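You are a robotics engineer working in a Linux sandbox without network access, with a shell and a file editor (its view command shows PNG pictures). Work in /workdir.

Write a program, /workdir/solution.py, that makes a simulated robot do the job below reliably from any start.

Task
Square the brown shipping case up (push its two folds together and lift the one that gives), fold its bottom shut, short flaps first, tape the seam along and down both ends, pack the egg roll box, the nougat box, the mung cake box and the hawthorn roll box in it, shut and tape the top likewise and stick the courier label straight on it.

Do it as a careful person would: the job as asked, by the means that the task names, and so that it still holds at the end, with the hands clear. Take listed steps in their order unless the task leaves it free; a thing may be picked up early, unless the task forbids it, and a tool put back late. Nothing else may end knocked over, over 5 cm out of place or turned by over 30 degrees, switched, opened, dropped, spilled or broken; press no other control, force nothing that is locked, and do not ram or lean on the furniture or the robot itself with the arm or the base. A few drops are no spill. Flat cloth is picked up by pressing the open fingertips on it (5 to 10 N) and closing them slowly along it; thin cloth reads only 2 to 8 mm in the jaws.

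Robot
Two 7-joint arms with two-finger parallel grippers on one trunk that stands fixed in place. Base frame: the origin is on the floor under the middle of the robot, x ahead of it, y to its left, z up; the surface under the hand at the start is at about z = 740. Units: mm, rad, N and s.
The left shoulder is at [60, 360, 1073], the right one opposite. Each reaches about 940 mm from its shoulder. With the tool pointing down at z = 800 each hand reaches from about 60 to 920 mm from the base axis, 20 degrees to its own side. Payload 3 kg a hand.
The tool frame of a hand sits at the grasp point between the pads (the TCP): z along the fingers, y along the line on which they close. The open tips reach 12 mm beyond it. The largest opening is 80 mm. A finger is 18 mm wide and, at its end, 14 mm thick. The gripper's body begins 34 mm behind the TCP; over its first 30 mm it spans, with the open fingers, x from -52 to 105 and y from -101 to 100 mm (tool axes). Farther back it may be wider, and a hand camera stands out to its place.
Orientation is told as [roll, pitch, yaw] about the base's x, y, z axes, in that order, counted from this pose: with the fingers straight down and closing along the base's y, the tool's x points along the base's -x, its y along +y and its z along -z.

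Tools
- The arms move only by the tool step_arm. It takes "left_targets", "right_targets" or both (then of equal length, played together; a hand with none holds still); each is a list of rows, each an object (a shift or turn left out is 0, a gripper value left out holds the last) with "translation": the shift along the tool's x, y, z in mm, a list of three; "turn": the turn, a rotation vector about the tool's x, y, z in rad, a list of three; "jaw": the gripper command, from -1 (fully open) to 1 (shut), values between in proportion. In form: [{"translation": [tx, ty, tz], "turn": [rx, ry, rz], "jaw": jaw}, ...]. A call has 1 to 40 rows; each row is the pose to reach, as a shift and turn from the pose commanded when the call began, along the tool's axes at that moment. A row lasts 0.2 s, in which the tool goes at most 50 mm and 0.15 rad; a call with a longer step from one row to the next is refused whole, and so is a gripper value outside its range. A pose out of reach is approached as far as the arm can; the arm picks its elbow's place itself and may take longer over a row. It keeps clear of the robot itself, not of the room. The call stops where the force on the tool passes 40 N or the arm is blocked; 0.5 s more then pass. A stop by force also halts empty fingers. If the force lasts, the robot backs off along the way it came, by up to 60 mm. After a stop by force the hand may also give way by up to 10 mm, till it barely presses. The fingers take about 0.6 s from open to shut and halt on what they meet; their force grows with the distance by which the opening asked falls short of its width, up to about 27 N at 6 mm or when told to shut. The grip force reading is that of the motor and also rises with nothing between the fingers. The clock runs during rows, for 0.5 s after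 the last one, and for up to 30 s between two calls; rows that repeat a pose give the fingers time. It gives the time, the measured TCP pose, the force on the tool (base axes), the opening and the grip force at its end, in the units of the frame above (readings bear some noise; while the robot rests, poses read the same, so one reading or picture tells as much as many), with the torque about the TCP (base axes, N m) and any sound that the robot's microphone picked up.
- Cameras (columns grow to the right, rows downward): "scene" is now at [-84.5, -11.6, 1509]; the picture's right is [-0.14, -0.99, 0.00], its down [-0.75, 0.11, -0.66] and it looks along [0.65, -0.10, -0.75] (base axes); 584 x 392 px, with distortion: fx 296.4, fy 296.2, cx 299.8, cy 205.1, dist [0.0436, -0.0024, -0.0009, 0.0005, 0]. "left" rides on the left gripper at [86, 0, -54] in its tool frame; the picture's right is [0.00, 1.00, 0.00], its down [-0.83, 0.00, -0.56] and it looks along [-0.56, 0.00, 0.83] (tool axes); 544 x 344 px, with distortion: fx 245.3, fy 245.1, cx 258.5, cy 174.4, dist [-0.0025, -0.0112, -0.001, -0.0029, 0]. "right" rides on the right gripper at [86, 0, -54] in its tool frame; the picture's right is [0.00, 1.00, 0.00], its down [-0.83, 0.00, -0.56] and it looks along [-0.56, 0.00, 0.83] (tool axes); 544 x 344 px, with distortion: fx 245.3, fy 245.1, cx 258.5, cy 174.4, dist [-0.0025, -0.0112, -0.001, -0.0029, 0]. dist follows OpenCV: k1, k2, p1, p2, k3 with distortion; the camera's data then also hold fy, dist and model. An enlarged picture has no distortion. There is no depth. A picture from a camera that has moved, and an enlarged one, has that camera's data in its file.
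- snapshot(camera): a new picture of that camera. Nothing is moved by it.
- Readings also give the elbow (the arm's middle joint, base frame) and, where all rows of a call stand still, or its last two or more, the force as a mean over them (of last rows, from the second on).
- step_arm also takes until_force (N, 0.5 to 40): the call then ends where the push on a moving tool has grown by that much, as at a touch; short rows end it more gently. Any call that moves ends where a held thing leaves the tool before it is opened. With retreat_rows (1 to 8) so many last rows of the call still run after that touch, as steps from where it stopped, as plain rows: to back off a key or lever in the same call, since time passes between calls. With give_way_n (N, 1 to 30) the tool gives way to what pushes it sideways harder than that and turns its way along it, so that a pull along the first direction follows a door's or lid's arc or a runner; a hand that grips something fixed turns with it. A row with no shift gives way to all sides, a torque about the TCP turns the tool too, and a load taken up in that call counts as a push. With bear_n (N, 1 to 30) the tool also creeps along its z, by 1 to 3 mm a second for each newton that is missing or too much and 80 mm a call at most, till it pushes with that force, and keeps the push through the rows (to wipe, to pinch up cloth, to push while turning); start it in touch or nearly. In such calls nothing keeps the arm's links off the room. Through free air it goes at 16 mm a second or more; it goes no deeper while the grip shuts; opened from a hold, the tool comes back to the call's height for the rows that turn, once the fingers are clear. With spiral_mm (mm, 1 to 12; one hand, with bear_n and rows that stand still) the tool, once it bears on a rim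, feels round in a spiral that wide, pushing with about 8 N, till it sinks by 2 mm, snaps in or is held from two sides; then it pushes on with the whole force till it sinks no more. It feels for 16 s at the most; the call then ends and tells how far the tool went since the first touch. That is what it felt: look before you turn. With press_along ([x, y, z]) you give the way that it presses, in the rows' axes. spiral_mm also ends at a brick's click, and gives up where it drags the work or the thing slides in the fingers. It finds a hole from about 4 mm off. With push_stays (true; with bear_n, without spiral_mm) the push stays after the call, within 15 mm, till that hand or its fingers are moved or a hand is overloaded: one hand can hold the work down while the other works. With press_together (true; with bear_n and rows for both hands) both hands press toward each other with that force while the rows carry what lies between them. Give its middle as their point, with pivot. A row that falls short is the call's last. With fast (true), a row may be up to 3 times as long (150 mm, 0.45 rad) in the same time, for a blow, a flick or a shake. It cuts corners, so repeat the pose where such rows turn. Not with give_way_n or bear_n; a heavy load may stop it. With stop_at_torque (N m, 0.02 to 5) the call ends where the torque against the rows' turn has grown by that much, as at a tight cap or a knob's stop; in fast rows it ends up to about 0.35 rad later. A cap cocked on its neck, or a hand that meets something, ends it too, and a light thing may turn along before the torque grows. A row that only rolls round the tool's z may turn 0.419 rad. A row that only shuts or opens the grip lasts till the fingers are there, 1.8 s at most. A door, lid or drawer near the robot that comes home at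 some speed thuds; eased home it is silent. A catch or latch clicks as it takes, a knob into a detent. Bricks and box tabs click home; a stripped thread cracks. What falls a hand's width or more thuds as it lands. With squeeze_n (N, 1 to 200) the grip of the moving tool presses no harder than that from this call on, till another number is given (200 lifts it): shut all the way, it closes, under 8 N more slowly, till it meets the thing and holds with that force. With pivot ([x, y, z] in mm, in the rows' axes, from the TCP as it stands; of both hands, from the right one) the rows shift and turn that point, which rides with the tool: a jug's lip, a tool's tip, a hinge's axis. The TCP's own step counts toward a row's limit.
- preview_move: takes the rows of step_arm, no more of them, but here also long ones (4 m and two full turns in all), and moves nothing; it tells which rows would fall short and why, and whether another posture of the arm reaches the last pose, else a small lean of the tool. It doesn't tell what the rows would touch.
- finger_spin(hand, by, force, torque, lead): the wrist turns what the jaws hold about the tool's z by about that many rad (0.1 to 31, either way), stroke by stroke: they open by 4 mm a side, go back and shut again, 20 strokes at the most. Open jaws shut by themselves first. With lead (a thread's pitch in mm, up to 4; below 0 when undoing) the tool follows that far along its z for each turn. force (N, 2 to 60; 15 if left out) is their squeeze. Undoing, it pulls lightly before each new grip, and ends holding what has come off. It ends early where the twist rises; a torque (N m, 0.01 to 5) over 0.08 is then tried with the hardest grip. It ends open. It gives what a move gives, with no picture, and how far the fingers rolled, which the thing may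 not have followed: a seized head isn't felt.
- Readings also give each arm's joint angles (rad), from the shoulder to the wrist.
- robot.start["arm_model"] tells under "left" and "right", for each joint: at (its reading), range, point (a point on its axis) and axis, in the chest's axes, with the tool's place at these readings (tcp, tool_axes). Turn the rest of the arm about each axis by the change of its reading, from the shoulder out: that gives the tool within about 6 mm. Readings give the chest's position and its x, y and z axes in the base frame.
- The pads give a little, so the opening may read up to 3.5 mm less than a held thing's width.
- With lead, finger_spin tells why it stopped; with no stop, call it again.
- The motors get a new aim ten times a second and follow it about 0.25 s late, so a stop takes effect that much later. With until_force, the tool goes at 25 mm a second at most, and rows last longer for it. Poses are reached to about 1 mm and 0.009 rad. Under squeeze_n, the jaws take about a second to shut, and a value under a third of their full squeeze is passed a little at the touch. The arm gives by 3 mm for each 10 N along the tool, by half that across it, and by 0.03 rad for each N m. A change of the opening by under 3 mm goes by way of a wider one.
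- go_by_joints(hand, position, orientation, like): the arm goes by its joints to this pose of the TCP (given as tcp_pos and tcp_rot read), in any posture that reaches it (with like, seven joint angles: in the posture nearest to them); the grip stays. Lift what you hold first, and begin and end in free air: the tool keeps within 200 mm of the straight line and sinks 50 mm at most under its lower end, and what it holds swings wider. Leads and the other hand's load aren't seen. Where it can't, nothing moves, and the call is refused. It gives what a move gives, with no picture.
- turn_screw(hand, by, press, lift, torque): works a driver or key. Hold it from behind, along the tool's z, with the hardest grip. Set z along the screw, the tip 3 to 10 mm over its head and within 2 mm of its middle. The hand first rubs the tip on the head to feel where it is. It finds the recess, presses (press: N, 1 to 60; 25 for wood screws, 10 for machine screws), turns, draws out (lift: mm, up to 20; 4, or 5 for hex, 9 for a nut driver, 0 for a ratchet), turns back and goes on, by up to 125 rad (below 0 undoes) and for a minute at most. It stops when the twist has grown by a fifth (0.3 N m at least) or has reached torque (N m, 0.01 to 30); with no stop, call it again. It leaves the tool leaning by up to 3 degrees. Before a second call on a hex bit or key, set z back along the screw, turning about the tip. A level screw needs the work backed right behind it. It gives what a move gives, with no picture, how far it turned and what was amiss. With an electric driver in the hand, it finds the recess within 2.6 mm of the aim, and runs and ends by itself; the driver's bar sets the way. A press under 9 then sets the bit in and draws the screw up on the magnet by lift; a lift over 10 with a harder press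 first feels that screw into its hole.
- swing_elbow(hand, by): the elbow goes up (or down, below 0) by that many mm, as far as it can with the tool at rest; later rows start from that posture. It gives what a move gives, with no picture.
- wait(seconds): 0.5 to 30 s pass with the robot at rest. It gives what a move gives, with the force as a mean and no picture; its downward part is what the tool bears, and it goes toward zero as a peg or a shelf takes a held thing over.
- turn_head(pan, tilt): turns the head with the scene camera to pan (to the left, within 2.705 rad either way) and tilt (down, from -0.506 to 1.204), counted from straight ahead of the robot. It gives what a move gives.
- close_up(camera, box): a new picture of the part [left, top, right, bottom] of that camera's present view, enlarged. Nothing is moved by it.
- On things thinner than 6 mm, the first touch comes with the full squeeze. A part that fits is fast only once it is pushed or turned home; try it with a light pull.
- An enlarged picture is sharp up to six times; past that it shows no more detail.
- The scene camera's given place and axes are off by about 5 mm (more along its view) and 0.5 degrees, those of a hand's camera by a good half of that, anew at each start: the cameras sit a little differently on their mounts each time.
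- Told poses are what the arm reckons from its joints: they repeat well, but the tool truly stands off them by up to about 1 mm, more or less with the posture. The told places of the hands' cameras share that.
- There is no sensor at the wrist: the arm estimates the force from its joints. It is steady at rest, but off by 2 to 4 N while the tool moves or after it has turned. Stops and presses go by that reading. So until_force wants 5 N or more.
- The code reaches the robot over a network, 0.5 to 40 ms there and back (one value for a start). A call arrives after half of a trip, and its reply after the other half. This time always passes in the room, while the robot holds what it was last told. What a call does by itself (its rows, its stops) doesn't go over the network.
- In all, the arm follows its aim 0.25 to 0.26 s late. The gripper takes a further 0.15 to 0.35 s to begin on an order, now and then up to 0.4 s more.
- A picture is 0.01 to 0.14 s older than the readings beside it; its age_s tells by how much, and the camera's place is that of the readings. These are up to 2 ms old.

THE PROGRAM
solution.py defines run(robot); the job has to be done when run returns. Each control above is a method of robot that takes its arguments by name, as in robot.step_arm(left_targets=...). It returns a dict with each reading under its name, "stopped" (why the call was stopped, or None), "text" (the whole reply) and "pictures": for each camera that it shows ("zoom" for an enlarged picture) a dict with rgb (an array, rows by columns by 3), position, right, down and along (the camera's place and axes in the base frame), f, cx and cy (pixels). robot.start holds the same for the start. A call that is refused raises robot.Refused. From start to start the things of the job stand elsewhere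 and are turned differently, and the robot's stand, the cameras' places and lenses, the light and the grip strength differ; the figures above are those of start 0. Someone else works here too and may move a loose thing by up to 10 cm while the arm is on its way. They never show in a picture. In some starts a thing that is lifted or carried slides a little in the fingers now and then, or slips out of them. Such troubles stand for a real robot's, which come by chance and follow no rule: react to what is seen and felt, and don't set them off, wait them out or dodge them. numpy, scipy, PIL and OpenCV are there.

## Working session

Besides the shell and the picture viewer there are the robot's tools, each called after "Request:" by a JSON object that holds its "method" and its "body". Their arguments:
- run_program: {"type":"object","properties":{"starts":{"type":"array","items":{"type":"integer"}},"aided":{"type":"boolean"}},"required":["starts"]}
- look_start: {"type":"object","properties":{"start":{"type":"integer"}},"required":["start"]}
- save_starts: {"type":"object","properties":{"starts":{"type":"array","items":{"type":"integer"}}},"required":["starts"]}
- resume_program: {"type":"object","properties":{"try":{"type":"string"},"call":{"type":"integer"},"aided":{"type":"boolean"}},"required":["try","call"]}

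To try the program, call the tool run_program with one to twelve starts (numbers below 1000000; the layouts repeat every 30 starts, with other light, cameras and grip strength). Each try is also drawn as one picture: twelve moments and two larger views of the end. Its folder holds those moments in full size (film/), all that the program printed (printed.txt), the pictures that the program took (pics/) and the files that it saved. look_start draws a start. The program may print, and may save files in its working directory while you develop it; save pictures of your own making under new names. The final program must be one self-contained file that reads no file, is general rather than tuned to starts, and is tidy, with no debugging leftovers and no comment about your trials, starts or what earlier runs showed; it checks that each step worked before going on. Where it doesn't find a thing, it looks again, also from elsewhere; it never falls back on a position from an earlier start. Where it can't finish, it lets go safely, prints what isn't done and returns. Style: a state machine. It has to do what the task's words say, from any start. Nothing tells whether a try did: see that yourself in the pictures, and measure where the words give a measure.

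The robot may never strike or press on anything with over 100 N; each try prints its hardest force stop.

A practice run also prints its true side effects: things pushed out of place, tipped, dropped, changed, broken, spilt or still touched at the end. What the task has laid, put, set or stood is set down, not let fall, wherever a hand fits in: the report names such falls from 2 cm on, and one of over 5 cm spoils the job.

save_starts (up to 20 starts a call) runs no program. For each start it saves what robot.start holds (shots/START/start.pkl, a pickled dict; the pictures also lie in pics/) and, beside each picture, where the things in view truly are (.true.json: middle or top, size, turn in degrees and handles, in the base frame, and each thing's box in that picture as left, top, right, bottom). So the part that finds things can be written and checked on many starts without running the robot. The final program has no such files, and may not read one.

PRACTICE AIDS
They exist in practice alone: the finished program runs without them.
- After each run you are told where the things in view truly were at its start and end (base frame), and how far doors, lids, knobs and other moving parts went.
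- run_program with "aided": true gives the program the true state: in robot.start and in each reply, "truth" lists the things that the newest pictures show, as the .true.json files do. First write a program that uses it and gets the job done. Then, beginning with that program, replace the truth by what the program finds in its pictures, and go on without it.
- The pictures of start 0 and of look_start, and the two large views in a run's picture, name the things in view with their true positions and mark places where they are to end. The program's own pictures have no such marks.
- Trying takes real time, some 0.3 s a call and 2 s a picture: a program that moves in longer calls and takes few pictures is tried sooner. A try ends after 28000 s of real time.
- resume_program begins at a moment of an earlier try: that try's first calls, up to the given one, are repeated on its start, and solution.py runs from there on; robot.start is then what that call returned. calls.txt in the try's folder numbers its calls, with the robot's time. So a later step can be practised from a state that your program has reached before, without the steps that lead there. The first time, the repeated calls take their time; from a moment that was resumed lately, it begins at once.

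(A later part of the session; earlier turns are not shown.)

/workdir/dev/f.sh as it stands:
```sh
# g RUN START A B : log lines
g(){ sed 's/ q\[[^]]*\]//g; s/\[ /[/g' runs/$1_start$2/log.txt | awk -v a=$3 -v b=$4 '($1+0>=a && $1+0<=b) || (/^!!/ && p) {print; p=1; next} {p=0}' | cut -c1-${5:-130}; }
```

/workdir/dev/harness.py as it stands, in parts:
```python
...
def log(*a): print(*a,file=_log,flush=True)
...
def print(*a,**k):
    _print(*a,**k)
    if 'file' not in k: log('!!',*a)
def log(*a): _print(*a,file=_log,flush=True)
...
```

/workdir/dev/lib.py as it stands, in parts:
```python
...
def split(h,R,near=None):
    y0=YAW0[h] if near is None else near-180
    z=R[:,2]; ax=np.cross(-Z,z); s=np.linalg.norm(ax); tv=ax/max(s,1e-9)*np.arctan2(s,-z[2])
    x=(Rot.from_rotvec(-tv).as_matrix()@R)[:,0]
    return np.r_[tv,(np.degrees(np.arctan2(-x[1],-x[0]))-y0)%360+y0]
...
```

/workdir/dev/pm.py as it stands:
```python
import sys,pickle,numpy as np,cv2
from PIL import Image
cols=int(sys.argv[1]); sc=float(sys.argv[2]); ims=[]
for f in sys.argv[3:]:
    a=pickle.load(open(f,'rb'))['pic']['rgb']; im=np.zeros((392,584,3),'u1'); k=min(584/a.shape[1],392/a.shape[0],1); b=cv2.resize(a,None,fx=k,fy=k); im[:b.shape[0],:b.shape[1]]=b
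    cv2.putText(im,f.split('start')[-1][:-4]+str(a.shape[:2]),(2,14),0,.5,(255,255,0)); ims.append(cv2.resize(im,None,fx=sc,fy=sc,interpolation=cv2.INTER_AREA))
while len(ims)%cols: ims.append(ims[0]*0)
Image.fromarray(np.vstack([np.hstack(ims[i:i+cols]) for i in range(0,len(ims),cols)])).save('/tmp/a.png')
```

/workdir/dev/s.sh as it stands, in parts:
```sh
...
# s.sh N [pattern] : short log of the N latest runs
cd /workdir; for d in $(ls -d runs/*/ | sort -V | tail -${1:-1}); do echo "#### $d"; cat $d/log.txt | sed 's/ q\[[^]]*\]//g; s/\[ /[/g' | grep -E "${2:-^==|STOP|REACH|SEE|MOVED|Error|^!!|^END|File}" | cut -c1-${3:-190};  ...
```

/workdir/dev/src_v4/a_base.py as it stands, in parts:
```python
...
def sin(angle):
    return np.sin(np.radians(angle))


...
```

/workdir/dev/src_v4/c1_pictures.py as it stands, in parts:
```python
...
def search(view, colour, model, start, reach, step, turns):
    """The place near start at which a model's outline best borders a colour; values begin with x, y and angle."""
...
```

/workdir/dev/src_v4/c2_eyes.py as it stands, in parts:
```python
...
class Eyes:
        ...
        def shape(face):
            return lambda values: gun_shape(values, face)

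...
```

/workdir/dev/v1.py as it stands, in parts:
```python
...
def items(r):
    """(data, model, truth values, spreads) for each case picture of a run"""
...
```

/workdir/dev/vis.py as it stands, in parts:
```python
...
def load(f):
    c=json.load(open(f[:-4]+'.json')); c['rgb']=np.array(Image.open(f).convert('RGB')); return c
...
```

View /tmp/a.png

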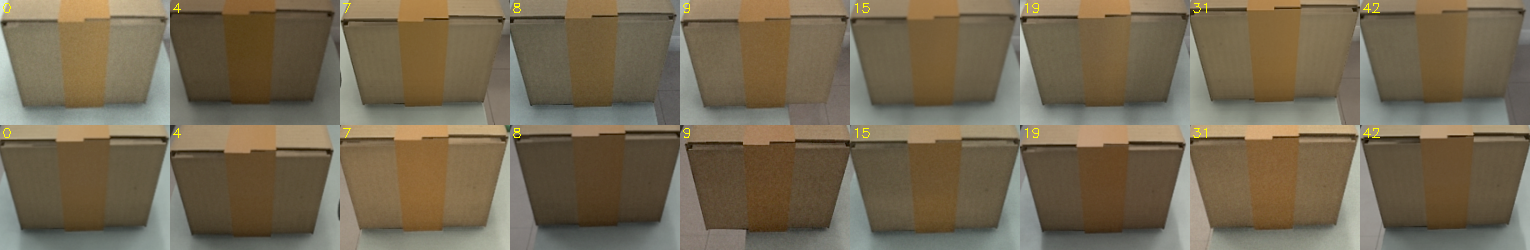

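```bash
cd /workdir; cat > dev/take.py <<'E'
import sys,glob,re
for run in sys.argv[1:]:
  for d in sorted(glob.glob(f'/workdir/runs/{run}_start*'),key=lambda d:int(d.split('start')[1])):
    L=open(d+'/log.txt').read().split('\n'); i=0; hs=[]; held=''
    while i<len(L):
        l=L[i]
        if 'SEE handle' in l: hs.append(re.search(r'handle\s+(\[[^\]]*\]|None)',l).group(1))
        if 'SEE held_case' in l: held=re.search(r'err\[[^\]]*\]',l).group(0) if 'err' in l else ''
        if ' roll ' in l and ' roll ' not in L[i-1] and 'SEE handle' in L[i-1]:
            T=[];j=i;out=''
            while ' roll ' in L[j]:
                T.append(int(re.search(r'Tb(-?\d+)',L[j]).group(1)))
                g=re.search(r' g([\d.]+)',L[j]).group(1)
                if 'rip' in L[j]: out='RIP'; break
                j+=1
            print(d.split('start')[1],l.split()[0],hs[-3] if len(hs)>2 else '',hs[-1],held,[round((t-T[0])/10) for t in T[1:]],g,out)
        i+=1
E
python3 dev/take.py 075 073 | cut -c1-200
```

```text
0 129 [ -2.3 -11.6] [ -1.1 -14.4] err[1.4 0.9 0.4] [4, -5, 5, 10, 29, 61, 70, 76] 22.0 RIP
0 336 [ -2.2 -11.1] [ 0.1 -15.2] err[1.1 1.4 0.2] [-4, -3, 6, 0, 8, 37, 60, 72] 21.8 RIP
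4 120 [-1.7 -2.2] [ 0.1 -4.8] err[ 1.9 -0.5 0.8] [1, 3, 3, 20, 48, 66] 22.0 RIP
4 324 [-2.2 -2.6] [-0.6 -5.2] err[ 0.6 -0.5 0.7] [-2, 1, 0, 6, 28, 46, 63] 22.0 RIP
7 138 [ -1.5 -14.3] [ 0.5 -16.4] err[-0.4 -0.9 0.2] [-5, -4, 28, 40, 61] 21.8 RIP
7 431 [ -1.3 -15.2] [ 0.3 -16.7] err[-1.2 0.2 0.3] [10, 5, -9, 3, 30, 42, 50] 21.8 RIP
8 204 [ -1.4 -12.7] [ -4.1 -13.6] err[0.4 1.4 0.5] [-3, -1, 2, 0, 35, 54, 76] 21.9 RIP
8 485 [ -1.2 -13.2] [ -5.2 -13.7] err[-0.5 0.7 0.5] [0, -3, 4, 15, 51, 66, 79] 21.9 RIP
9 138 [-1.6 -6.5] [-3.5 -8.2] err[0.4 0.1 0. ] [-4, -1, -3, 2, 35, 55, 63] 22.0 RIP
9 341 [-1.3 -7.1] [-3.8 -7.7] err[-0.4 -0.1 -0.4] [-11, -11, -10, 6, 38, 52, 68] 22.0 RIP
15 198 [ -1.8 -12. ] [ -4.5 -13.7] err[0.9 1. 0.1] [-5, 2, -3, 13, 22, 54, 50, 61, 66] 22.2 RIP
15 404 [ -1.3 -12.1] None err[0.2 0.6 0.7] [26, 19, 4, 8, -2, 20, 54, 63, 70, 63, 72, 65, 70, 68, 69, 68, 5] 22.0 
15 476 [ -1.3 -12.2] [ -4.3 -14.2] err[0.6 1.4 0. ] [0, 3, 0, 1, 10, 30, 54, 65, 67, 69, 79] 22.5 RIP
18 187 [-2. -8.3] [ 1.8 -13.1] err[2.7 1.4 0.7] [-3, 0, -9, -1, 20, 42, 60, 62, 70, 93, 95, 98, 106, 109, 118, 108, 2] 22.0 
19 138 [-2. -5.3] [-1.8 -7.9] err[ 1.2 -1.1 0.3] [-8, -14, 3, 34, 36, 49, 51] 22.0 RIP
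19 361 [-1.6 -5.7] [-2.5 -7.1] err[0.8 0.4 0.4] [11, -9, 4, -2, 23, 45, 69] 22.0 RIP
31 138 [ -1. -13.1] [ -2.4 -14.7] err[ 1.5 -1.8 0.5] [4, 11, 36, 58, 66, 72, 78] 22.2 RIP
31 349 [ -1.3 -12.9] [ -2.7 -14.9] err[-0.8 -1. -0.1] [2, 1, 29, 37, 68, 77, 76, 78] 22.2 RIP
42 129 [ -2.2 -13.1] [ -2.6 -15.2] err[ 0.2 -1. 0.7] [6, 3, 36, 45, 76, 72, 79, 82, 87] 22.3 RIP
42 334 [ -2. -13.4] [ -2.7 -14.9] err[-0.1 0.6 0.4] [-3, -8, -4, 19, 35, 71, 57] 22.1 RIP
2 185 [-2.1 -3.6] [-0.7 -5. ] err[-0.1 -0.3 -0.3] [28, 25, 28, 24, 56, 66, 79] 21.8 RIP
2 413 [-1.6 -4.2] [-0.1 -5.8] err[ 0.2 -0. -0.4] [4, -6, 10, 24, 54, 71] 21.8 RIP
3 138 [-1.6 -9.6] [ -0.1 -12.3] err[ 1.1 -0.8 0.2] [-8, -5, -12, -3, 43, 53, 69] 21.8 RIP
3 335 [-1.6 -9.9] [ -0. -12.1] err[-0.2 0.7 0.7] [4, -14, 0, 12, 42, 37, 67] 21.8 RIP
6 128 [-2.7 -7.5] [ -0.7 -12.2] err[2.5 0.2 0.4] [-10, -19, -16, -1, 23, 42, 51] 22.0 RIP
6 353 [-2.5 -8. ] [ -1.2 -11.3] err[-0.6 -0.1 0.5] [-8, 0, -7, 8, 37, 40, 73] 22.0 RIP
10 128 [ -1.6 -10. ] [ -3.7 -12.3] err[ 1.7 -0.8 0.2] [-4, 4, -3, 3, 28, 79] 21.9 RIP
10 326 [-1.5 -9.8] [ 0.9 -13. ] err[ 0.1 -0.2 0.4] [3, -2, -5, -7, 30, 61, 57] 21.9 RIP
12 128 [ -1.7 -10.6] [ -1.3 -13.4] err[ 1. 1.8 -0. ] [-4, 1, 4, 5, 38, 51, 60, 64] 22.1 RIP
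12 324 [ -1. -11.4] [ -1.1 -13.3] err[0.2 1.7 0.2] [-2, -5, -3, -19, 9, 26, 30, 40] 22.1 RIP
12 411 [ -1.6 -11.2] [ -0.9 -14.4] err[0.6 1.3 0.3] [8, 5, 10, 10, 29, 46, 82, 92] 22.1 RIP
13 175 [ -1.4 -10.1] [ -0.4 -12.1] err[-0.1 0.1 0.1] [3, 11, 7, 43, 59, 64] 22.1 RIP
13 370 [ -1.6 -10.5] [ -0.2 -13.1] err[ 0.6 1.1 -0.1] [9, 10, 23, 19, 51, 54, 69] 22.1 RIP
14 128 [-2.6 -8.4] [ -1.2 -11.2] err[0.8 2.3 0.3] [0, 5, 10, 11, 29, 41, 73, 84] 22.1 RIP
14 324 [-2.3 -8.7] [ -1.1 -11.6] err[-0.1 1.7 0. ] [8, 3, -1, -4, 10, 29, 53, 66] 22.1 RIP
15 137 [ -1.5 -11.9] [-10.5 -13.8] err[1.3 0. 0.6] [12, 8, 8, 36, 55, 70, 62, 64, 80] 22.2 RIP
15 233 [ -1.5 -12.4] [ 6.4 -48.1] err[ 0.9 -0.9 0. ] [-4, 3, -4, 6, 31, 47, 64, 70, 73, 71, 62, 64, 70, 70, 67, 62, -12] 22.0 
15 351 [ -1.4 -12.1] [ -8.4 -14.6] err[ 1.2 -0.6 -0. ] [11, 4, 12, 27, 46, 66, 80, 82, 81] 22.2 RIP
16 137 [ -1.6 -11.6] [ -0.5 -14.4] err[ 3.4 -1. 0.3] [11, 16, 17, 41, 54, 72, 83] 22.0 RIP
16 336 [ -1.4 -11.2] [ -0.1 -14.3] err[ 0.2 -0.9 -0. ] [7, 9, 4, 37, 52, 68] 22.0 RIP
17 175 [ -2.2 -11. ] [ -1.3 -12.7] err[1.7 0.1 0.6] [-1, 3, 6, 25, 57, 71, 82] 21.9 RIP
17 373 [ -2.2 -10.7] [ -1.3 -13.1] err[0.9 0.6 0. ] [8, 6, 11, 14, 34, 53, 67, 75] 21.9 RIP
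17 461 [ -1.5 -10.8] [ -0.9 -13.3] err[ 1.5 1. -0.1] [1, 0, 1, 3, 15, 40, 59, 80] 21.9 RIP
```

```bash
cd /workdir; for s in 0 4 7 8 9 15 18 19 31 42; do grep -h -A3 " tape R\[6[45]" runs/075_start$s/log.txt | grep " tape R\[6[45]" | sed 's/F\[[^]]*\]//; s/R\[[^]]*\]//' | awk -v s=$s '{print s, $0}' | cut -c1-90; done | head -80; grep -n "swing_elbow" runs/075_start18/calls.txt
```

```text
126:126 269.1 s swing_elbow
184:184 398.3 s swing_elbow
```

```bash
cd /workdir; cat > dev/inhand.py <<'E'
import sys,glob,pickle,numpy as np,re
from scipy.spatial.transform import Rotation
np.set_printoptions(precision=1,suppress=True,linewidth=200)
for run in sys.argv[1:]:
  for d in sorted(glob.glob(f'/workdir/runs/{run}_start*'),key=lambda d:int(d.split('start')[1])):
    L=open(d+'/log.txt').read()
    for f in sorted(glob.glob(d+'/d*_handle_right.pkl')):
        D=pickle.load(open(f,'rb')); r=D['reading']; n=int(f.split('/d')[-1][:3])
        R=Rotation.from_euler('xyz',r['right_tcp_rot']).as_matrix()@np.diag([-1,1,-1.])
        if abs(R[2,2])>.5: continue
        t=[t for t in D['truth'] if 'gun' in t['name']]
        h=re.search(rf'\n{n} SEE handle\s+(\[[^\]]*\]|None)',L).group(1)
        if not t: print(d[-2:],n,'no truth',h); continue
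        t=t[0]; p=np.array(r['right_tcp_pos'])
        print(d.split('start')[1],n,h,R.T@(np.array(t['centre'])-p),'foot',np.array(t['foot_top_z'])-p[2],'yaw',t['yaw'],t['tilt'],{k:v for k,v in t.items() if k not in('name','centre','size','yaw','tilt','foot_top_z','boxes','box')})
E
python3 dev/inhand.py 075 073 | cut -c1-170; python3 dev/pm.py 3 1 runs/075_start18/d186*.pkl runs/075_start18/d178*.pkl runs/075_start0/d128*.pkl
```

```text
0 128 [ -1.1 -14.4] [-34.   17.5   0.7] foot [-188.  120.] yaw 148.0 90 {'handles': [[571.0, 17.0, 1161.0]]}
0 335 [ 0.1 -15.2] [-33.9  16.9   0.7] foot [-187.9  120.1] yaw -159.0 90 {'handles': [[579.0, 14.0, 1161.0]]}
4 119 [ 0.1 -4.8] [-34.9  17.5   0.6] foot [-187.9  119.1] yaw -31.0 90 {'handles': [[571.0, 15.0, 1161.0]]}
4 323 [-0.6 -5.2] [-34.2  17.6  -0.6] foot [-187.2  119.8] yaw 150.0 90 {'handles': [[569.0, -2.0, 1162.0]]}
7 137 [ 0.5 -16.4] [-34.7  17.1   0.4] foot [-187.7  119.3] yaw -25.0 90 {'handles': [[563.0, 16.0, 1162.0]]}
7 430 [ 0.3 -16.7] [-33.7  17.5   0.6] foot [-187.7  119.3] yaw -22.0 90 {'handles': [[571.0, 10.0, 1161.0]]}
8 203 [ -4.1 -13.6] [-35.7  17.5   2.4] foot [-190.7  118.3] yaw 146.0 93 {'handles': [[575.0, 5.0, 1159.0]]}
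8 484 [ -5.2 -13.7] [-34.6  17.1   3.2] foot [-189.6  120.4] yaw 149.0 94 {'handles': [[580.0, 5.0, 1160.0]]}
9 137 [-3.5 -8.2] [-34.2  17.2   2.8] foot [-189.2  119.8] yaw 153.0 93 {'handles': [[568.0, 17.0, 1161.0]]}
9 340 [-3.8 -7.7] [-34.8  17.2   2.4] foot [-189.8  120.2] yaw 150.0 92 {'handles': [[571.0, 7.0, 1160.0]]}
15 197 [ -4.5 -13.7] [-34.   16.6   2.2] foot [-188.9  122.1] yaw 142.0 93 {'handles': [[576.0, 3.0, 1162.0]]}
15 403 None [-31.3  17.1  11.6] foot [-186.4  123.6] yaw 149.0 108 {'handles': [[593.0, 2.0, 1159.0]]}
15 475 [ -4.3 -14.2] [-33.5  17.1   2.8] foot [-188.5  121.5] yaw 148.0 94 {'handles': [[581.0, 10.0, 1161.0]]}
18 186 [ 1.8 -13.1] [-31.3  16.8   0.1] foot [-185.3  121.7] yaw -19.0 90 {'handles': [[567.0, 14.0, 1164.0]]}
19 137 [-1.8 -7.9] [-33.9  17.5   1.4] foot [-187.9  120.1] yaw 153.0 91 {'handles': [[566.0, 15.0, 1162.0]]}
19 360 [-2.5 -7.1] [-35.2  17.1   1.3] foot [-189.2  119.8] yaw 143.0 91 {'handles': [[576.0, 17.0, 1161.0]]}
31 137 [ -2.4 -14.7] [-33.5  17.5   2. ] foot [-187.5  121.5] yaw 153.0 93 {'handles': [[568.0, 13.0, 1163.0]]}
31 348 [ -2.7 -14.9] [-34.5  17.9   2.2] foot [-189.5  119.5] yaw 150.0 92 {'handles': [[566.0, 8.0, 1161.0]]}
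42 128 [ -2.6 -15.2] [-35.2  17.6   1.6] foot [-189.2  118.8] yaw 154.0 92 {'handles': [[566.0, 14.0, 1159.0]]}
42 333 [ -2.7 -14.9] [-34.3  17.8   1.3] foot [-188.2  119.8] yaw 144.0 91 {'handles': [[566.0, 2.0, 1162.0]]}
2 184 [-0.7 -5. ] [-36.   16.9   0. ] foot [-189.9  118.1] yaw 20.0 90 {'handles': [[565.0, 12.0, 1159.0]]}
2 412 [-0.1 -5.8] [-34.8  17.    0.4] foot [-188.8  119.2] yaw -23.0 90 {'handles': [[572.0, 12.0, 1160.0]]}
3 137 [ -0.1 -12.3] [-34.3  17.7   0.9] foot [-188.3  118.7] yaw 139.0 90 {'handles': [[568.0, 15.0, 1160.0]]}
3 334 [ -0. -12.1] [-35.   17.7   0.5] foot [-188.  119.] yaw -78.0 90 {'handles': [[578.0, 16.0, 1161.0]]}
6 127 [ -0.7 -12.2] [-31.7  16.9   0.4] foot [-185.7  121.3] yaw 152.0 90 {'handles': [[572.0, 15.0, 1163.0]]}
6 352 [ -1.2 -11.3] [-32.9  17.    0.8] foot [-186.9  121.1] yaw 148.0 90 {'handles': [[572.0, 2.0, 1162.0]]}
10 127 [ -3.7 -12.3] [-34.7  17.8   3. ] foot [-189.6  121.4] yaw 148.0 94 {'handles': [[573.0, 14.0, 1161.0]]}
10 325 [ 0.9 -13. ] [-34.8  17.2   0.7] foot [-187.8  119.2] yaw -75.0 90 {'handles': [[574.0, 1.0, 1161.0]]}
12 127 [ -1.3 -13.4] [-34.6  17.5   1.2] foot [-188.5  119.5] yaw 131.0 91 {'handles': [[567.0, 15.0, 1160.0]]}
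12 323 [ -1.1 -13.3] [-34.8  17.3   1. ] foot [-188.8  119.2] yaw 132.0 91 {'handles': [[571.0, 1.0, 1160.0]]}
12 410 [ -0.9 -14.4] [-35.1  17.2   0.6] foot [-189.  119.] yaw 129.0 91 {'handles': [[571.0, 0.0, 1160.0]]}
13 174 [ -0.4 -12.1] [-35.   17.    0.9] foot [-188.  119.] yaw 46.0 90 {'handles': [[574.0, 4.0, 1161.0]]}
13 369 [ -0.2 -13.1] [-33.1  17.6  -0.1] foot [-187.1  119.9] yaw -103.0 90 {'handles': [[577.0, 10.0, 1161.0]]}
14 127 [ -1.2 -11.2] [-34.7  17.2   0.8] foot [-188.6  119.4] yaw 123.0 90 {'handles': [[569.0, 16.0, 1162.0]]}
14 323 [ -1.1 -11.6] [-35.5  17.1   0.7] foot [-189.5  118.5] yaw 135.0 90 {'handles': [[575.0, 12.0, 1160.0]]}
15 136 [-10.5 -13.8] [-33.5  16.5   6.8] foot [-189.5  123.5] yaw 150.0 100 {'handles': [[577.0, 7.0, 1160.0]]}
15 232 [ 6.4 -48.1] [-31.4  16.9  11.9] foot [-186.4  123.6] yaw 150.0 108 {'handles': [[584.0, 1.0, 1160.0]]}
15 350 [ -8.4 -14.6] [-32.8  17.    5.5] foot [-188.8  123.2] yaw 152.0 98 {'handles': [[574.0, 7.0, 1162.0]]}
16 136 [ -0.5 -14.4] [-31.2  17.4   0.7] foot [-185.2  122.8] yaw 152.0 91 {'handles': [[571.0, 11.0, 1165.0]]}
16 335 [ -0.1 -14.3] [-31.5  16.9   0.9] foot [-185.5  121.5] yaw 21.0 90 {'handles': [[574.0, 5.0, 1163.0]]}
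17 174 [ -1.3 -12.7] [-34.   17.6   1.5] foot [-187.9  120.1] yaw 110.0 90 {'handles': [[572.0, 5.0, 1162.0]]}
17 372 [ -1.3 -13.1] [-33.1  17.2   1.1] foot [-187.1  120.9] yaw 140.0 91 {'handles': [[576.0, 13.0, 1162.0]]}
17 460 [ -0.9 -13.3] [-34.   18.    1.1] foot [-187.  120.] yaw 146.0 90 {'handles': [[577.0, 14.0, 1162.0]]}
```

View /tmp/a.png

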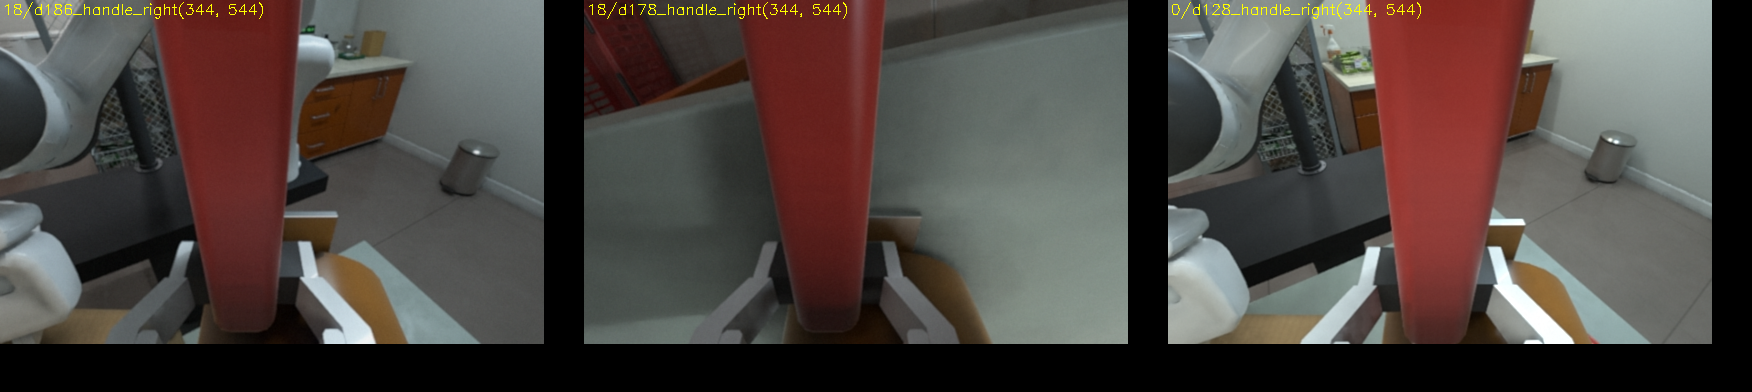

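```bash
cd /workdir; cat > dev/h2.py <<'E'
import sys,glob,pickle,numpy as np,re,cv2
from scipy.spatial.transform import Rotation
from scipy.stats import theilslopes
np.set_printoptions(precision=1,suppress=True,linewidth=200)
def handle(picture,p,axes,mode):
    rgb=cv2.GaussianBlur(picture["rgb"].astype(np.float32), (0, 0), 1)
    logs = np.log(rgb + 8)
    rows, middle = np.arange(30, 310, 4), int(picture["cx"])
    light = logs[rows, middle, 0]
    rows = rows[light > light.max() - 1][1:55]
    redness = (2 * logs[..., 0] - logs[..., 1] - logs[..., 1:].max(axis=2))[rows]
    typical = np.median(redness[:, middle - 20:middle + 20], axis=1, keepdims=True)
    if len(rows) < 6 or np.median(typical) < 0.6: return None
    if mode==0:
        red = redness > 0.6 * typical
        widths = np.cumprod(red[:, middle:], axis=1).sum(axis=1) + np.cumprod(red[:, middle - 1::-1], axis=1).sum(axis=1)
    else:
        widths=0
        lin=(rgb[...,0]-rgb[...,1])[rows]
        for half in (np.s_[:, middle:], np.s_[:, middle - 1::-1]):
            edge=np.cumprod((redness>0.6*typical)[half],axis=1).sum(axis=1)
            if mode==1:
                drop=np.maximum(-np.diff(lin[half],axis=1),0)
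            else:
                drop=np.linalg.norm(np.diff(rgb[rows][half],axis=1),axis=2)
            cols=np.arange(drop.shape[1])
            w=(drop*(np.abs(cols-edge[:,None])<=5))**4+1e-9
            widths=widths+(w@cols)/w.sum(1)+1
    line = theilslopes(widths, rows, method="joint")
    ends = rows[[0, -1]]
    rays = picture["along"] + np.outer((ends - picture["cy"]) / picture["f"], picture["down"])
    points = picture["position"] + rays * (21.2 * picture["f"] / (line.slope * ends + line.intercept))[:, None]
    x, _, z = ((points - p) @ axes).T
    slope, height = np.polyfit(x, z, 1)
    return np.array([np.degrees(np.arctan(slope)), height])
res=[]
for run in sys.argv[1:]:
  for d in sorted(glob.glob(f'/workdir/runs/{run}_start*'),key=lambda d:int(d.split('start')[1])):
    first=None
    for f in sorted(glob.glob(d+'/d*_handle_right.pkl')):
        D=pickle.load(open(f,'rb')); r=D['reading']; n=int(f.split('/d')[-1][:3])
        R=Rotation.from_euler('xyz',r['right_tcp_rot']).as_matrix()@np.diag([-1,1,-1.]); p=np.array(r['right_tcp_pos'])
        h=[handle(D['pic'],p,R,m) for m in range(3)]
        if p[2]<775: first=h; continue
        if abs(R[2,2])>.5 or h[0] is None or first is None or first[0] is None: continue
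        t=[t for t in D['truth'] if 'gun' in t['name']][0]
        c=R.T@(np.array(t['centre'])-p); hh=R.T@(np.array(t['handles'][0])-p)
        sl=np.degrees(np.arctan2(hh[2]-c[2],hh[0]-c[0]))
        off=lambda s: 175*np.sin(np.radians(s[0]))-s[1]
        true=-(c[2]+(175+c[0])*np.sin(np.radians(t['tilt']-90)))
        o=[off(h[m]-first[m])-true for m in range(3)]; res.append(o)
        print(d.split('start')[1],n,'tilt',t['tilt']-90,'sl%.1f'%sl,*[h[m]-first[m] for m in range(3)],np.array(o))
res=np.array(res); res=res[np.abs(res).max(1)<30]; print(res.mean(0),res.std(0))
E
python3 dev/h2.py 075 073
```

```text
0 128 tilt 0 sl-1.0 [ 1.2 -2.8] [-0.2 -0.6] [-1.3  0.4] [ 7.2  0.8 -3.9]
0 335 tilt 0 sl-1.0 [ 2.3 -4.2] [-0. -1.] [-1.2  0.1] [12.   1.6 -3.1]
4 119 tilt 0 sl-0.6 [ 1.8 -2.5] [ 0.2 -0.3] [-1.   0.3] [ 8.5  1.6 -2.6]
4 323 tilt 0 sl-0.3 [ 1.7 -2.6] [ 0.3 -0.5] [-0.8  0.2] [ 7.   0.8 -3.2]
7 137 tilt 0 sl0.2 [ 2.  -2.1] [0.3 0.3] [-0.9  1.5] [ 8.6  1.  -4. ]
7 430 tilt 0 sl-0.4 [ 1.6 -1.5] [0.2 0.5] [-0.9  1.4] [ 6.9  0.8 -3.5]
8 203 tilt 3 sl-2.9 [-2.7 -0.9] [-3.   0.3] [-3.7  1. ] [ 2.4  0.4 -2.6]
8 484 tilt 4 sl-4.4 [-4.  -0.5] [-3.7 -0.2] [-4.6  0.9] [ 1.3  2.  -2. ]
9 137 tilt 3 sl-2.9 [-1.9 -1.7] [-2.7 -0.3] [-3.6  0.2] [ 6.1  2.2 -1.1]
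9 340 tilt 2 sl-2.8 [-2.5 -0.5] [-2.8  0.1] [-3.6  0.7] [ 0.1 -1.3 -4.4]
15 197 tilt 3 sl-3.5 [-2.7 -1.7] [-3.4 -0.2] [-4.   0.2] [ 3.1 -0.7 -2.9]
15 475 tilt 4 sl-4.1 [-3. -2.] [-4. -0.] [-4.8  0.4] [ 5.6  0.5 -2.2]
18 186 tilt 0 sl-0.2 [ 3.8 -4.8] [ 0.3 -0.3] [-0.5  0.1] [16.6  1.4 -1.7]
19 137 tilt 1 sl-1.1 [ 0.2 -2.6] [-0.9 -0.6] [-1.9 -0. ] [ 7.   1.5 -1.8]
19 360 tilt 1 sl-0.9 [-0.9 -1.4] [-0.8 -0.6] [-1.9  0.2] [ 2.4  1.9 -2.2]
31 137 tilt 3 sl-2.4 [-1.5 -1.7] [-2.7  0.2] [-3.7  0.9] [ 6.6  1.1 -2.7]
31 348 tilt 2 sl-3.1 [-1.4 -2. ] [-2.5 -0.1] [-3.3  0.3] [ 4.8 -0.6 -3.3]
42 128 tilt 2 sl-2.2 [-0.5 -2. ] [-2.   0.2] [-2.4  0.5] [ 7.1  0.2 -1.5]
42 333 tilt 1 sl-1.9 [-0.6 -1.5] [-1.2 -0.2] [-1.9  0.4] [ 3.3  0.1 -2.4]
2 184 tilt 0 sl0.0 [ 1.4 -1.4] [-0.2  0.9] [-0.9  1.3] [ 5.7 -1.7 -4.2]
2 412 tilt 0 sl-0.2 [ 1.5 -1.6] [0.3 0.4] [-0.9  1.1] [ 6.6  0.7 -3.3]
3 137 tilt 0 sl-0.4 [ 1.5 -2.6] [-0.2  0.1] [-0.7 -0. ] [ 8.2  0.1 -1.2]
3 334 tilt 0 sl-0.3 [ 1.4 -2. ] [-0.3  0.6] [-1.4  1.1] [ 6.7 -1.1 -4.9]
6 127 tilt 0 sl-0.8 [ 1.8 -4.4] [ 0.4 -1.9] [-0.8 -0.4] [10.3  3.5 -1.5]
6 352 tilt 0 sl-0.8 [ 1.3 -3.2] [ 0.6 -1.9] [-0.8 -0. ] [ 7.9  4.5 -1.7]
10 127 tilt 4 sl-4.1 [-2.4 -2.1] [-3.1 -0.3] [-4.   0.3] [7.7 3.6 0.3]
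10 325 tilt 0 sl-0.1 [ 2.3 -3.1] [ 0.6 -0.5] [-0.2  0. ] [10.7  3.1  0. ]
12 127 tilt 1 sl-0.9 [ 0.3 -2.7] [-0.9 -0.8] [-1.5 -0.5] [ 7.4  1.7 -0.4]
12 323 tilt 1 sl-0.4 [-0.3 -1.7] [-0.8 -0.4] [-1.1 -0.4] [4.2 1.5 0.5]
12 410 tilt 1 sl-0.4 [ 0.3 -2.9] [-0.8 -0.9] [-1.3 -0.7] [ 6.9  1.5 -0.3]
13 174 tilt 0 sl0.1 [ 0.8 -1.7] [-0.3  0.2] [-0.8  0.2] [ 5.  -0.4 -1.6]
13 369 tilt 0 sl-0.3 [ 1.2 -2.5] [-0.4 -0. ] [-1.   0.2] [ 6.  -1.3 -3.5]
14 127 tilt 0 sl-0.7 [ 1.3 -2.9] [-0.1 -0.3] [-1.   0.3] [ 7.6  0.7 -2.6]
14 323 tilt 0 sl-0.9 [ 0.9 -2.7] [ 0.  -0.7] [-1.   0.1] [ 6.2  1.4 -2.3]
15 136 tilt 10 sl-10.2 [-9.  -1.8] [-10.   -0.1] [-10.5   0.1] [ 5.9  1.1 -0.6]
15 232 tilt 18 sl-18.7 [-13.7  -4.9] [-15.6  -2.2] [-16.8  -1.1] [19.9 11.6  6.9]
15 350 tilt 8 sl-8.6 [-7.  -2.5] [-8.3 -0.3] [-8.8 -0.1] [ 6.3  0.1 -1.3]
16 136 tilt 1 sl-0.9 [ 1.  -2.6] [-0.4 -0.6] [-1.2 -0.1] [ 8.8  2.6 -0.5]
16 335 tilt 0 sl-0.6 [ 1.4 -3.2] [-0.1 -1. ] [-1.  -0.5] [ 8.3  1.7 -1.5]
17 174 tilt 0 sl-0.6 [ 0.9 -1.7] [-0.3  0.1] [-1.   0.7] [ 5.9  0.6 -2.4]
17 372 tilt 1 sl-0.5 [ 0.8 -2.5] [-0.5 -0.4] [-1.1 -0. ] [8.6 2.4 0.2]
17 460 tilt 0 sl-0.3 [ 0.6 -2.4] [-0.5 -0.7] [-1.  -0.4] [ 5.2  0.3 -1.6]
[ 7.   1.3 -1.9] [3.5 2.1 1.9]
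```

```bash
cd /workdir; for s in 0 4 7 8 9 15 18 19 31 42; do grep -hE "^[0-9]+ tape R\[ *6[45]" runs/075_start$s/log.txt | sed 's/F\[[^]]*\]//; s/R\[[^]]*\]//; s/g2[0-9.]*//; s/tape//' | tr -s ' ' | paste - - - | awk -v s=$s '{print s, $0}' | cut -c1-170; done; cat dev/kin.py; sed -n 120,130p runs/075_start18/calls.txt; sed -n 182,186p runs/075_start18/calls.txt
```

```text
0 124 q[-0.1 0.1 0.2 1.9 -0. 1.1 0.6] 	125 q[-0.9 0.2 1.1 1.9 -0.2 1.1 0.8] 	126 q[-1.1 0.9 1.6 1.8 -0.9 1.4 1.2] 
0 331 q[-0.1 0.1 0.2 1.9 -0. 1.1 0.7] 	332 q[-0.9 0.3 1.1 1.9 -0.3 1.2 0.8] 	333 q[-1.1 0.9 1.6 1.8 -0.9 1.5 1.2] 
4 115 q[-0.1 0.1 0.2 1.9 -0. 1.1 0.6] 	116 q[-0.9 0.2 1. 1.9 -0.2 1.2 0.8] 	117 q[-1.1 0.9 1.6 1.8 -0.9 1.4 1.2] 
4 319 q[-0.1 0.1 0.2 1.9 -0. 1.1 0.7] 	320 q[-0.9 0.2 1.1 1.9 -0.2 1.2 0.8] 	321 q[-1.1 0.9 1.6 1.8 -0.9 1.4 1.2] 
7 133 q[-0.1 0.1 0.2 1.9 -0. 1.1 0.6] 	134 q[-0.9 0.3 1.1 1.9 -0.2 1.2 0.8] 	135 q[-1.1 0.9 1.6 1.8 -0.9 1.5 1.1] 
7 426 q[-0.1 0.1 0.2 1.9 -0. 1.1 0.7] 	427 q[-0.9 0.2 1. 1.9 -0.2 1.2 0.8] 	428 q[-1.1 0.9 1.6 1.8 -0.9 1.4 1.2] 
8 199 q[-0.1 0.1 0.2 1.9 -0. 1.1 0.7] 	200 q[-0.9 0.2 1. 1.9 -0.2 1.2 0.8] 	201 q[-1.1 0.9 1.6 1.8 -0.9 1.4 1.2] 
8 480 q[-0.1 0.1 0.2 1.9 -0. 1.1 0.7] 	481 q[-0.9 0.3 1.1 1.9 -0.2 1.2 0.8] 	482 q[-1.1 0.8 1.6 1.8 -0.8 1.4 1.2] 
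9 133 q[-0.1 0.1 0.2 1.9 -0. 1.1 0.6] 	134 q[-0.9 0.3 1.1 1.9 -0.2 1.2 0.7] 	135 q[-1.1 0.9 1.6 1.8 -0.9 1.4 1.1] 
9 336 q[-0.1 0.1 0.2 1.9 -0. 1.1 0.7] 	337 q[-0.9 0.2 1.1 1.9 -0.2 1.1 0.8] 	338 q[-1.1 0.9 1.6 1.8 -0.9 1.4 1.2] 
15 193 q[-0.1 0.1 0.2 1.9 -0. 1.1 0.7] 	194 q[-0.9 0.2 1. 1.9 -0.2 1.2 0.8] 	195 q[-1.1 0.9 1.6 1.8 -0.9 1.4 1.2] 
15 399 q[-0.1 0.1 0.2 1.9 -0. 1.1 0.7] 	400 q[-0.9 0.2 1. 1.9 -0.2 1.2 0.8] 	401 q[-1.1 0.9 1.6 1.8 -0.9 1.4 1.2] 
15 471 q[-0.1 0.1 0.2 1.9 -0. 1.1 0.7] 	472 q[-0.9 0.2 1. 1.9 -0.2 1.2 0.8] 	473 q[-1.1 0.9 1.6 1.8 -0.9 1.4 1.2] 
18 124 q[-0.1 0.1 0.2 1.9 -0. 1.1 0.6] 	125 q[-1. 0.3 1.2 1.9 -0.3 1.2 0.8] 	126 q[-1. 0.3 1.2 1.9 -0.3 1.2 0.8] 
18 182 q[-0.1 0.1 0.2 1.9 -0. 1.1 0.6] 	183 q[-0.9 0.3 1.1 1.9 -0.2 1.2 0.8] 	184 q[-1.1 0.9 1.6 1.8 -0.9 1.5 1.2] 
19 133 q[-0.1 0.1 0.2 1.9 -0. 1.1 0.6] 	134 q[-0.9 0.3 1.1 1.9 -0.3 1.2 0.8] 	135 q[-1.1 0.9 1.6 1.8 -0.9 1.4 1.1] 
19 356 q[-0.1 0.1 0.2 1.9 -0. 1.1 0.7] 	357 q[-0.9 0.2 1.1 1.9 -0.2 1.2 0.8] 	358 q[-1.1 0.9 1.6 1.8 -0.9 1.4 1.2] 
31 133 q[-0.1 0.1 0.2 1.9 -0. 1.1 0.6] 	134 q[-0.9 0.2 1.1 1.9 -0.2 1.2 0.8] 	135 q[-1.1 0.9 1.6 1.8 -0.9 1.5 1.2] 
31 344 q[-0.1 0.1 0.2 1.9 -0. 1.1 0.6] 	345 q[-0.9 0.2 1. 1.9 -0.2 1.2 0.8] 	346 q[-1.1 0.9 1.6 1.8 -0.9 1.5 1.2] 
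42 124 q[-0.1 0.1 0.2 1.9 -0. 1.1 0.6] 	125 q[-0.9 0.2 1. 1.9 -0.2 1.2 0.8] 	126 q[-1.1 0.9 1.6 1.8 -0.9 1.5 1.2] 
42 329 q[-0.1 0.1 0.2 1.9 -0. 1.1 0.6] 	330 q[-0.9 0.2 1.1 1.9 -0.2 1.2 0.8] 	331 q[-1.1 0.9 1.6 1.8 -0.9 1.5 1.2] 
import numpy as np,pickle
from scipy.spatial.transform import Rotation as Rot
_s=pickle.load(open('/workdir/shots/0/start.pkl','rb')); AM=_s['arm_model']; CH=np.array(_s['chest position'])
class Arm:
    def __init__(s,h):
        m=AM[h]; s.at=np.array(m['at']); s.lo,s.hi=np.array(m['range']).T
        s.pt=np.array(m['point'])+CH; s.ax=np.array(m['axis']); s.ax/=np.linalg.norm(s.ax,axis=1)[:,None]
        s.tcp=np.array(m['tcp'])+CH; s.R=Rot.from_matrix(np.array(m['tool_axes']).T).as_matrix()
    def fk(s,q):
        R=np.eye(3); t=np.zeros(3); P=[];A=[]
        for p,a,d in zip(s.pt,s.ax,q-s.at):
            P.append(R@p+t); A.append(R@a)
            K=np.array([[0,-a[2],a[1]],[a[2],0,-a[0]],[-a[1],a[0],0]]); Q=np.eye(3)+np.sin(d)*K+(1-np.cos(d))*K@K
            t=R@(p-Q@p)+t; R=R@Q
        return R@s.tcp+t,R@s.R,np.array(P),np.array(A)
    def ik(s,p,R,q,n=60,m=.05):
        q=np.array(q,float)
        for i in range(n):
            x,Q,P,A=s.fk(q); e=np.r_[(p-x)/300,Rot.from_matrix(R@Q.T).as_rotvec()]
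            if np.abs(e).max()<1e-3: return q,True
            J=np.r_[np.cross(A,x-P).T/300,A.T]
            for _ in range(3):
                d=J.T@np.linalg.solve(J@J.T+1e-3*np.eye(6),e); d*=min(1,.4/np.abs(d).max())
                bad=((q+d>s.hi-m)&(d>0))|((q+d<s.lo+m)&(d<0))
                if not bad.any(): break
                J[:,bad]=0
            q=np.clip(q+d,s.lo+m,s.hi-m)
        return q,False
    def sols(s,p,R,n=30,seed=0):
        r=np.random.default_rng(seed); out=[]
        for i in range(n):
            q,ok=s.ik(np.array(p,float),R,r.uniform(s.lo,s.hi)*[.6,.6,.6,1,.8,1,1])
            if ok: out.append(q)
        return out
    def margin(s,q): return np.minimum(q-s.lo,s.hi-q).min()

Z=np.array([0,0,1.]); X=np.array([1.,0,0]); Y=np.array([0,1.,0]); rad=np.radians
np.set_printoptions(precision=2,suppress=True,linewidth=200)
def unit(v): v=np.asarray(v,float); return v/np.linalg.norm(v)
def rot(axis,deg): return Rot.from_rotvec(unit(axis)*rad(deg)).as_matrix()
def frame(z,x):
    z=unit(z); x=np.asarray(x,float); x=unit(x-z*(x@z)); return np.c_[x,np.cross(z,x),z]
AL,AR=Arm('left'),Arm('right')
def track(A,poses,q=None,show=True):
    q=A.at.copy() if q is None else np.array(q,float); x,Q,_,_=A.fk(q); out=[]
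    for p,R in poses:
        p=np.array(p,float); rv=Rot.from_matrix(Q.T@R).as_rotvec(); n=int(max(1,np.linalg.norm(p-x)/25,np.linalg.norm(rv)/.1)); good=True
        for k in range(1,n+1):
            q,ok=A.ik(x+(p-x)*k/n,Q@Rot.from_rotvec(rv*k/n).as_matrix(),q); good&=ok
        x,Q=p,R; out.append(q); P=A.fk(q)[2]
        if show: print('ok ' if good else 'end' if ok else 'BAD',q,'m%.2f'%A.margin(q),'elbow',P[3].round(),'wrist',P[5].round())
    return out
120 256.8 s snapshot
121 258.2 s step_arm
122 258.2 s snapshot
123 261.2 s step_arm
124 264.9 s step_arm
125 267.1 s go_by_joints
126 269.1 s swing_elbow
127 269.8 s step_arm
128 274.1 s step_arm
129 274.1 s snapshot
130 277.8 s step_arm
182 394.6 s step_arm
183 396.6 s go_by_joints
184 398.3 s swing_elbow
185 405.5 s step_arm
186 405.5 s snapshot
```

```bash
cd /workdir; . dev/f.sh; grep -nE "^==|STOP|^!!" runs/075_start19/log.txt | cut -c1-220; grep -E "^==|STOP|^!!" runs/075_start7/log.txt | cut -c1-220
```

```text
1:== begin from call 0 t 0.0
6:== clear_gun from call 4 t 5.6
31:== lay_out from call 27 t 33.4
36:31 slide R[ 419.1 -157. 764.8] F[-0. -1. -0.] g80.0 q[ 0.1 0.4 0.3 2.6 -0.6 0.2 1.1]  STOP stopped in row 10 (right hand): the force on the tool changed by as much as was asked; the commanded pose now lies on the row'
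57:54 slide R[ 453. -271.1 764.6] F[-2. -2. 0.] g80.0 q[-0. 0.4 0.1 2.7 -0.4 0.1 0.5]  STOP stopped in row 10 (right hand): the force on the tool changed by as much as was asked; the commanded pose now lies on the row's 
65:== square from call 60 t 88.5
87:== stand from call 80 t 150.9
100:== shut_bottom from call 91 t 179.3
130:== tape_bottom from call 119 t 263.3
210:== turn_over from call 194 t 419.4
225:== open_top from call 207 t 452.4
239:== pack from call 219 t 487.7
260:== pack from call 238 t 519.5
269:247 pick_box L[662.4 135.9 785.2] F[-3. 2. 2.] g61.6 q[ 0.2 0.8 0.1 1.6 -0. 1. 0.4]  STOP stopped in row 6 (left hand): the force on the tool passed its limit at 40 N (the readings are from after the stop); the comma
280:258 pick_box L[661.2 135.6 785.2] F[-1. -1. 3.] g61.6 q[0.2 0.8 0.1 1.6 0. 1. 0.4]  STOP stopped in row 6 (left hand): the force on the tool passed its limit at 40 N (the readings are from after the stop); the comman
303:== pack from call 279 t 579.0
324:== pack from call 298 t 608.2
345:== shut_top from call 317 t 639.1
371:== tape_top from call 342 t 716.0
450:== label from call 416 t 872.2
500:== return_gun from call 459 t 970.9
526:== end at call 481 t 997.1 {}
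== begin from call 0 t 0.0
== clear_gun from call 4 t 5.2
== lay_out from call 27 t 30.9
31 slide R[ 537.5 -294. 764.8] F[-1. -1. 0.] g79.9 q[-0. 0.5 0.1 2.4 -0.2 0.3 -0.3]  STOP stopped in row 9 (right hand): the force on the tool changed by as much as was asked; the commanded pose now lies on the row's lin
54 slide R[ 456.2 -297. 764.9] F[-2. 0. -0.] g79.9 q[-0. 0.4 0.1 2.7 -0.3 0.1 0.3]  STOP stopped in row 10 (right hand): the force on the tool changed by as much as was asked; the commanded pose now lies on the row's li
== square from call 60 t 93.8
== stand from call 80 t 157.3
== shut_bottom from call 91 t 186.2
== tape_bottom from call 119 t 270.4
== turn_over from call 190 t 421.4
== open_top from call 203 t 454.2
== pack from call 215 t 489.7
229 pack L[ 486.6 -128.6 843.2] F[-0. -2. 0.] g45.8 q[ 0.7 0.8 0.3 1.4 -0.5 1.4 0.6]  STOP stopped in row 5 (left hand): the force on the tool changed by as much as was asked; the commanded pose now lies on the row's lin
!! Setback while packing the boxes: the egg roll box does not go in.
231 put L[512.9 71. 784.6] F[ 1. 1. -1.] g45.8 q[ 0.3 0.6 0.2 2. -0.2 0.8 0.1]  STOP stopped in row 8 (left hand): the force on the tool changed by as much as was asked; the commanded pose now lies on the row's line
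== pack from call 238 t 526.4
266 pack L[ 488.1 -124.6 836.6] F[ 1. -1. -1.] g45.7 q[ 0.7 0.8 0.3 1.4 -0.4 1.4 0.7]  STOP stopped in row 6 (left hand): the force on the tool changed by as much as was asked; the commanded pose now lies on the row's li
!! Setback while packing the boxes: the egg roll box does not go in.
268 put L[514. 68.2 784.9] F[ 0. -0. 2.] g45.7 q[ 0.3 0.6 0.2 2. -0.2 0.8 0.1]  STOP stopped in row 8 (left hand): the force on the tool changed by as much as was asked; the commanded pose now lies on the row's line
== pack from call 275 t 594.7
== pack from call 308 t 659.1
== pack from call 341 t 723.6
== pack from call 364 t 761.2
== shut_top from call 387 t 798.8
== tape_top from call 412 t 876.1
== label from call 487 t 1033.8
== return_gun from call 530 t 1132.8
== end at call 552 t 1157.1 {'pack': 2}
```

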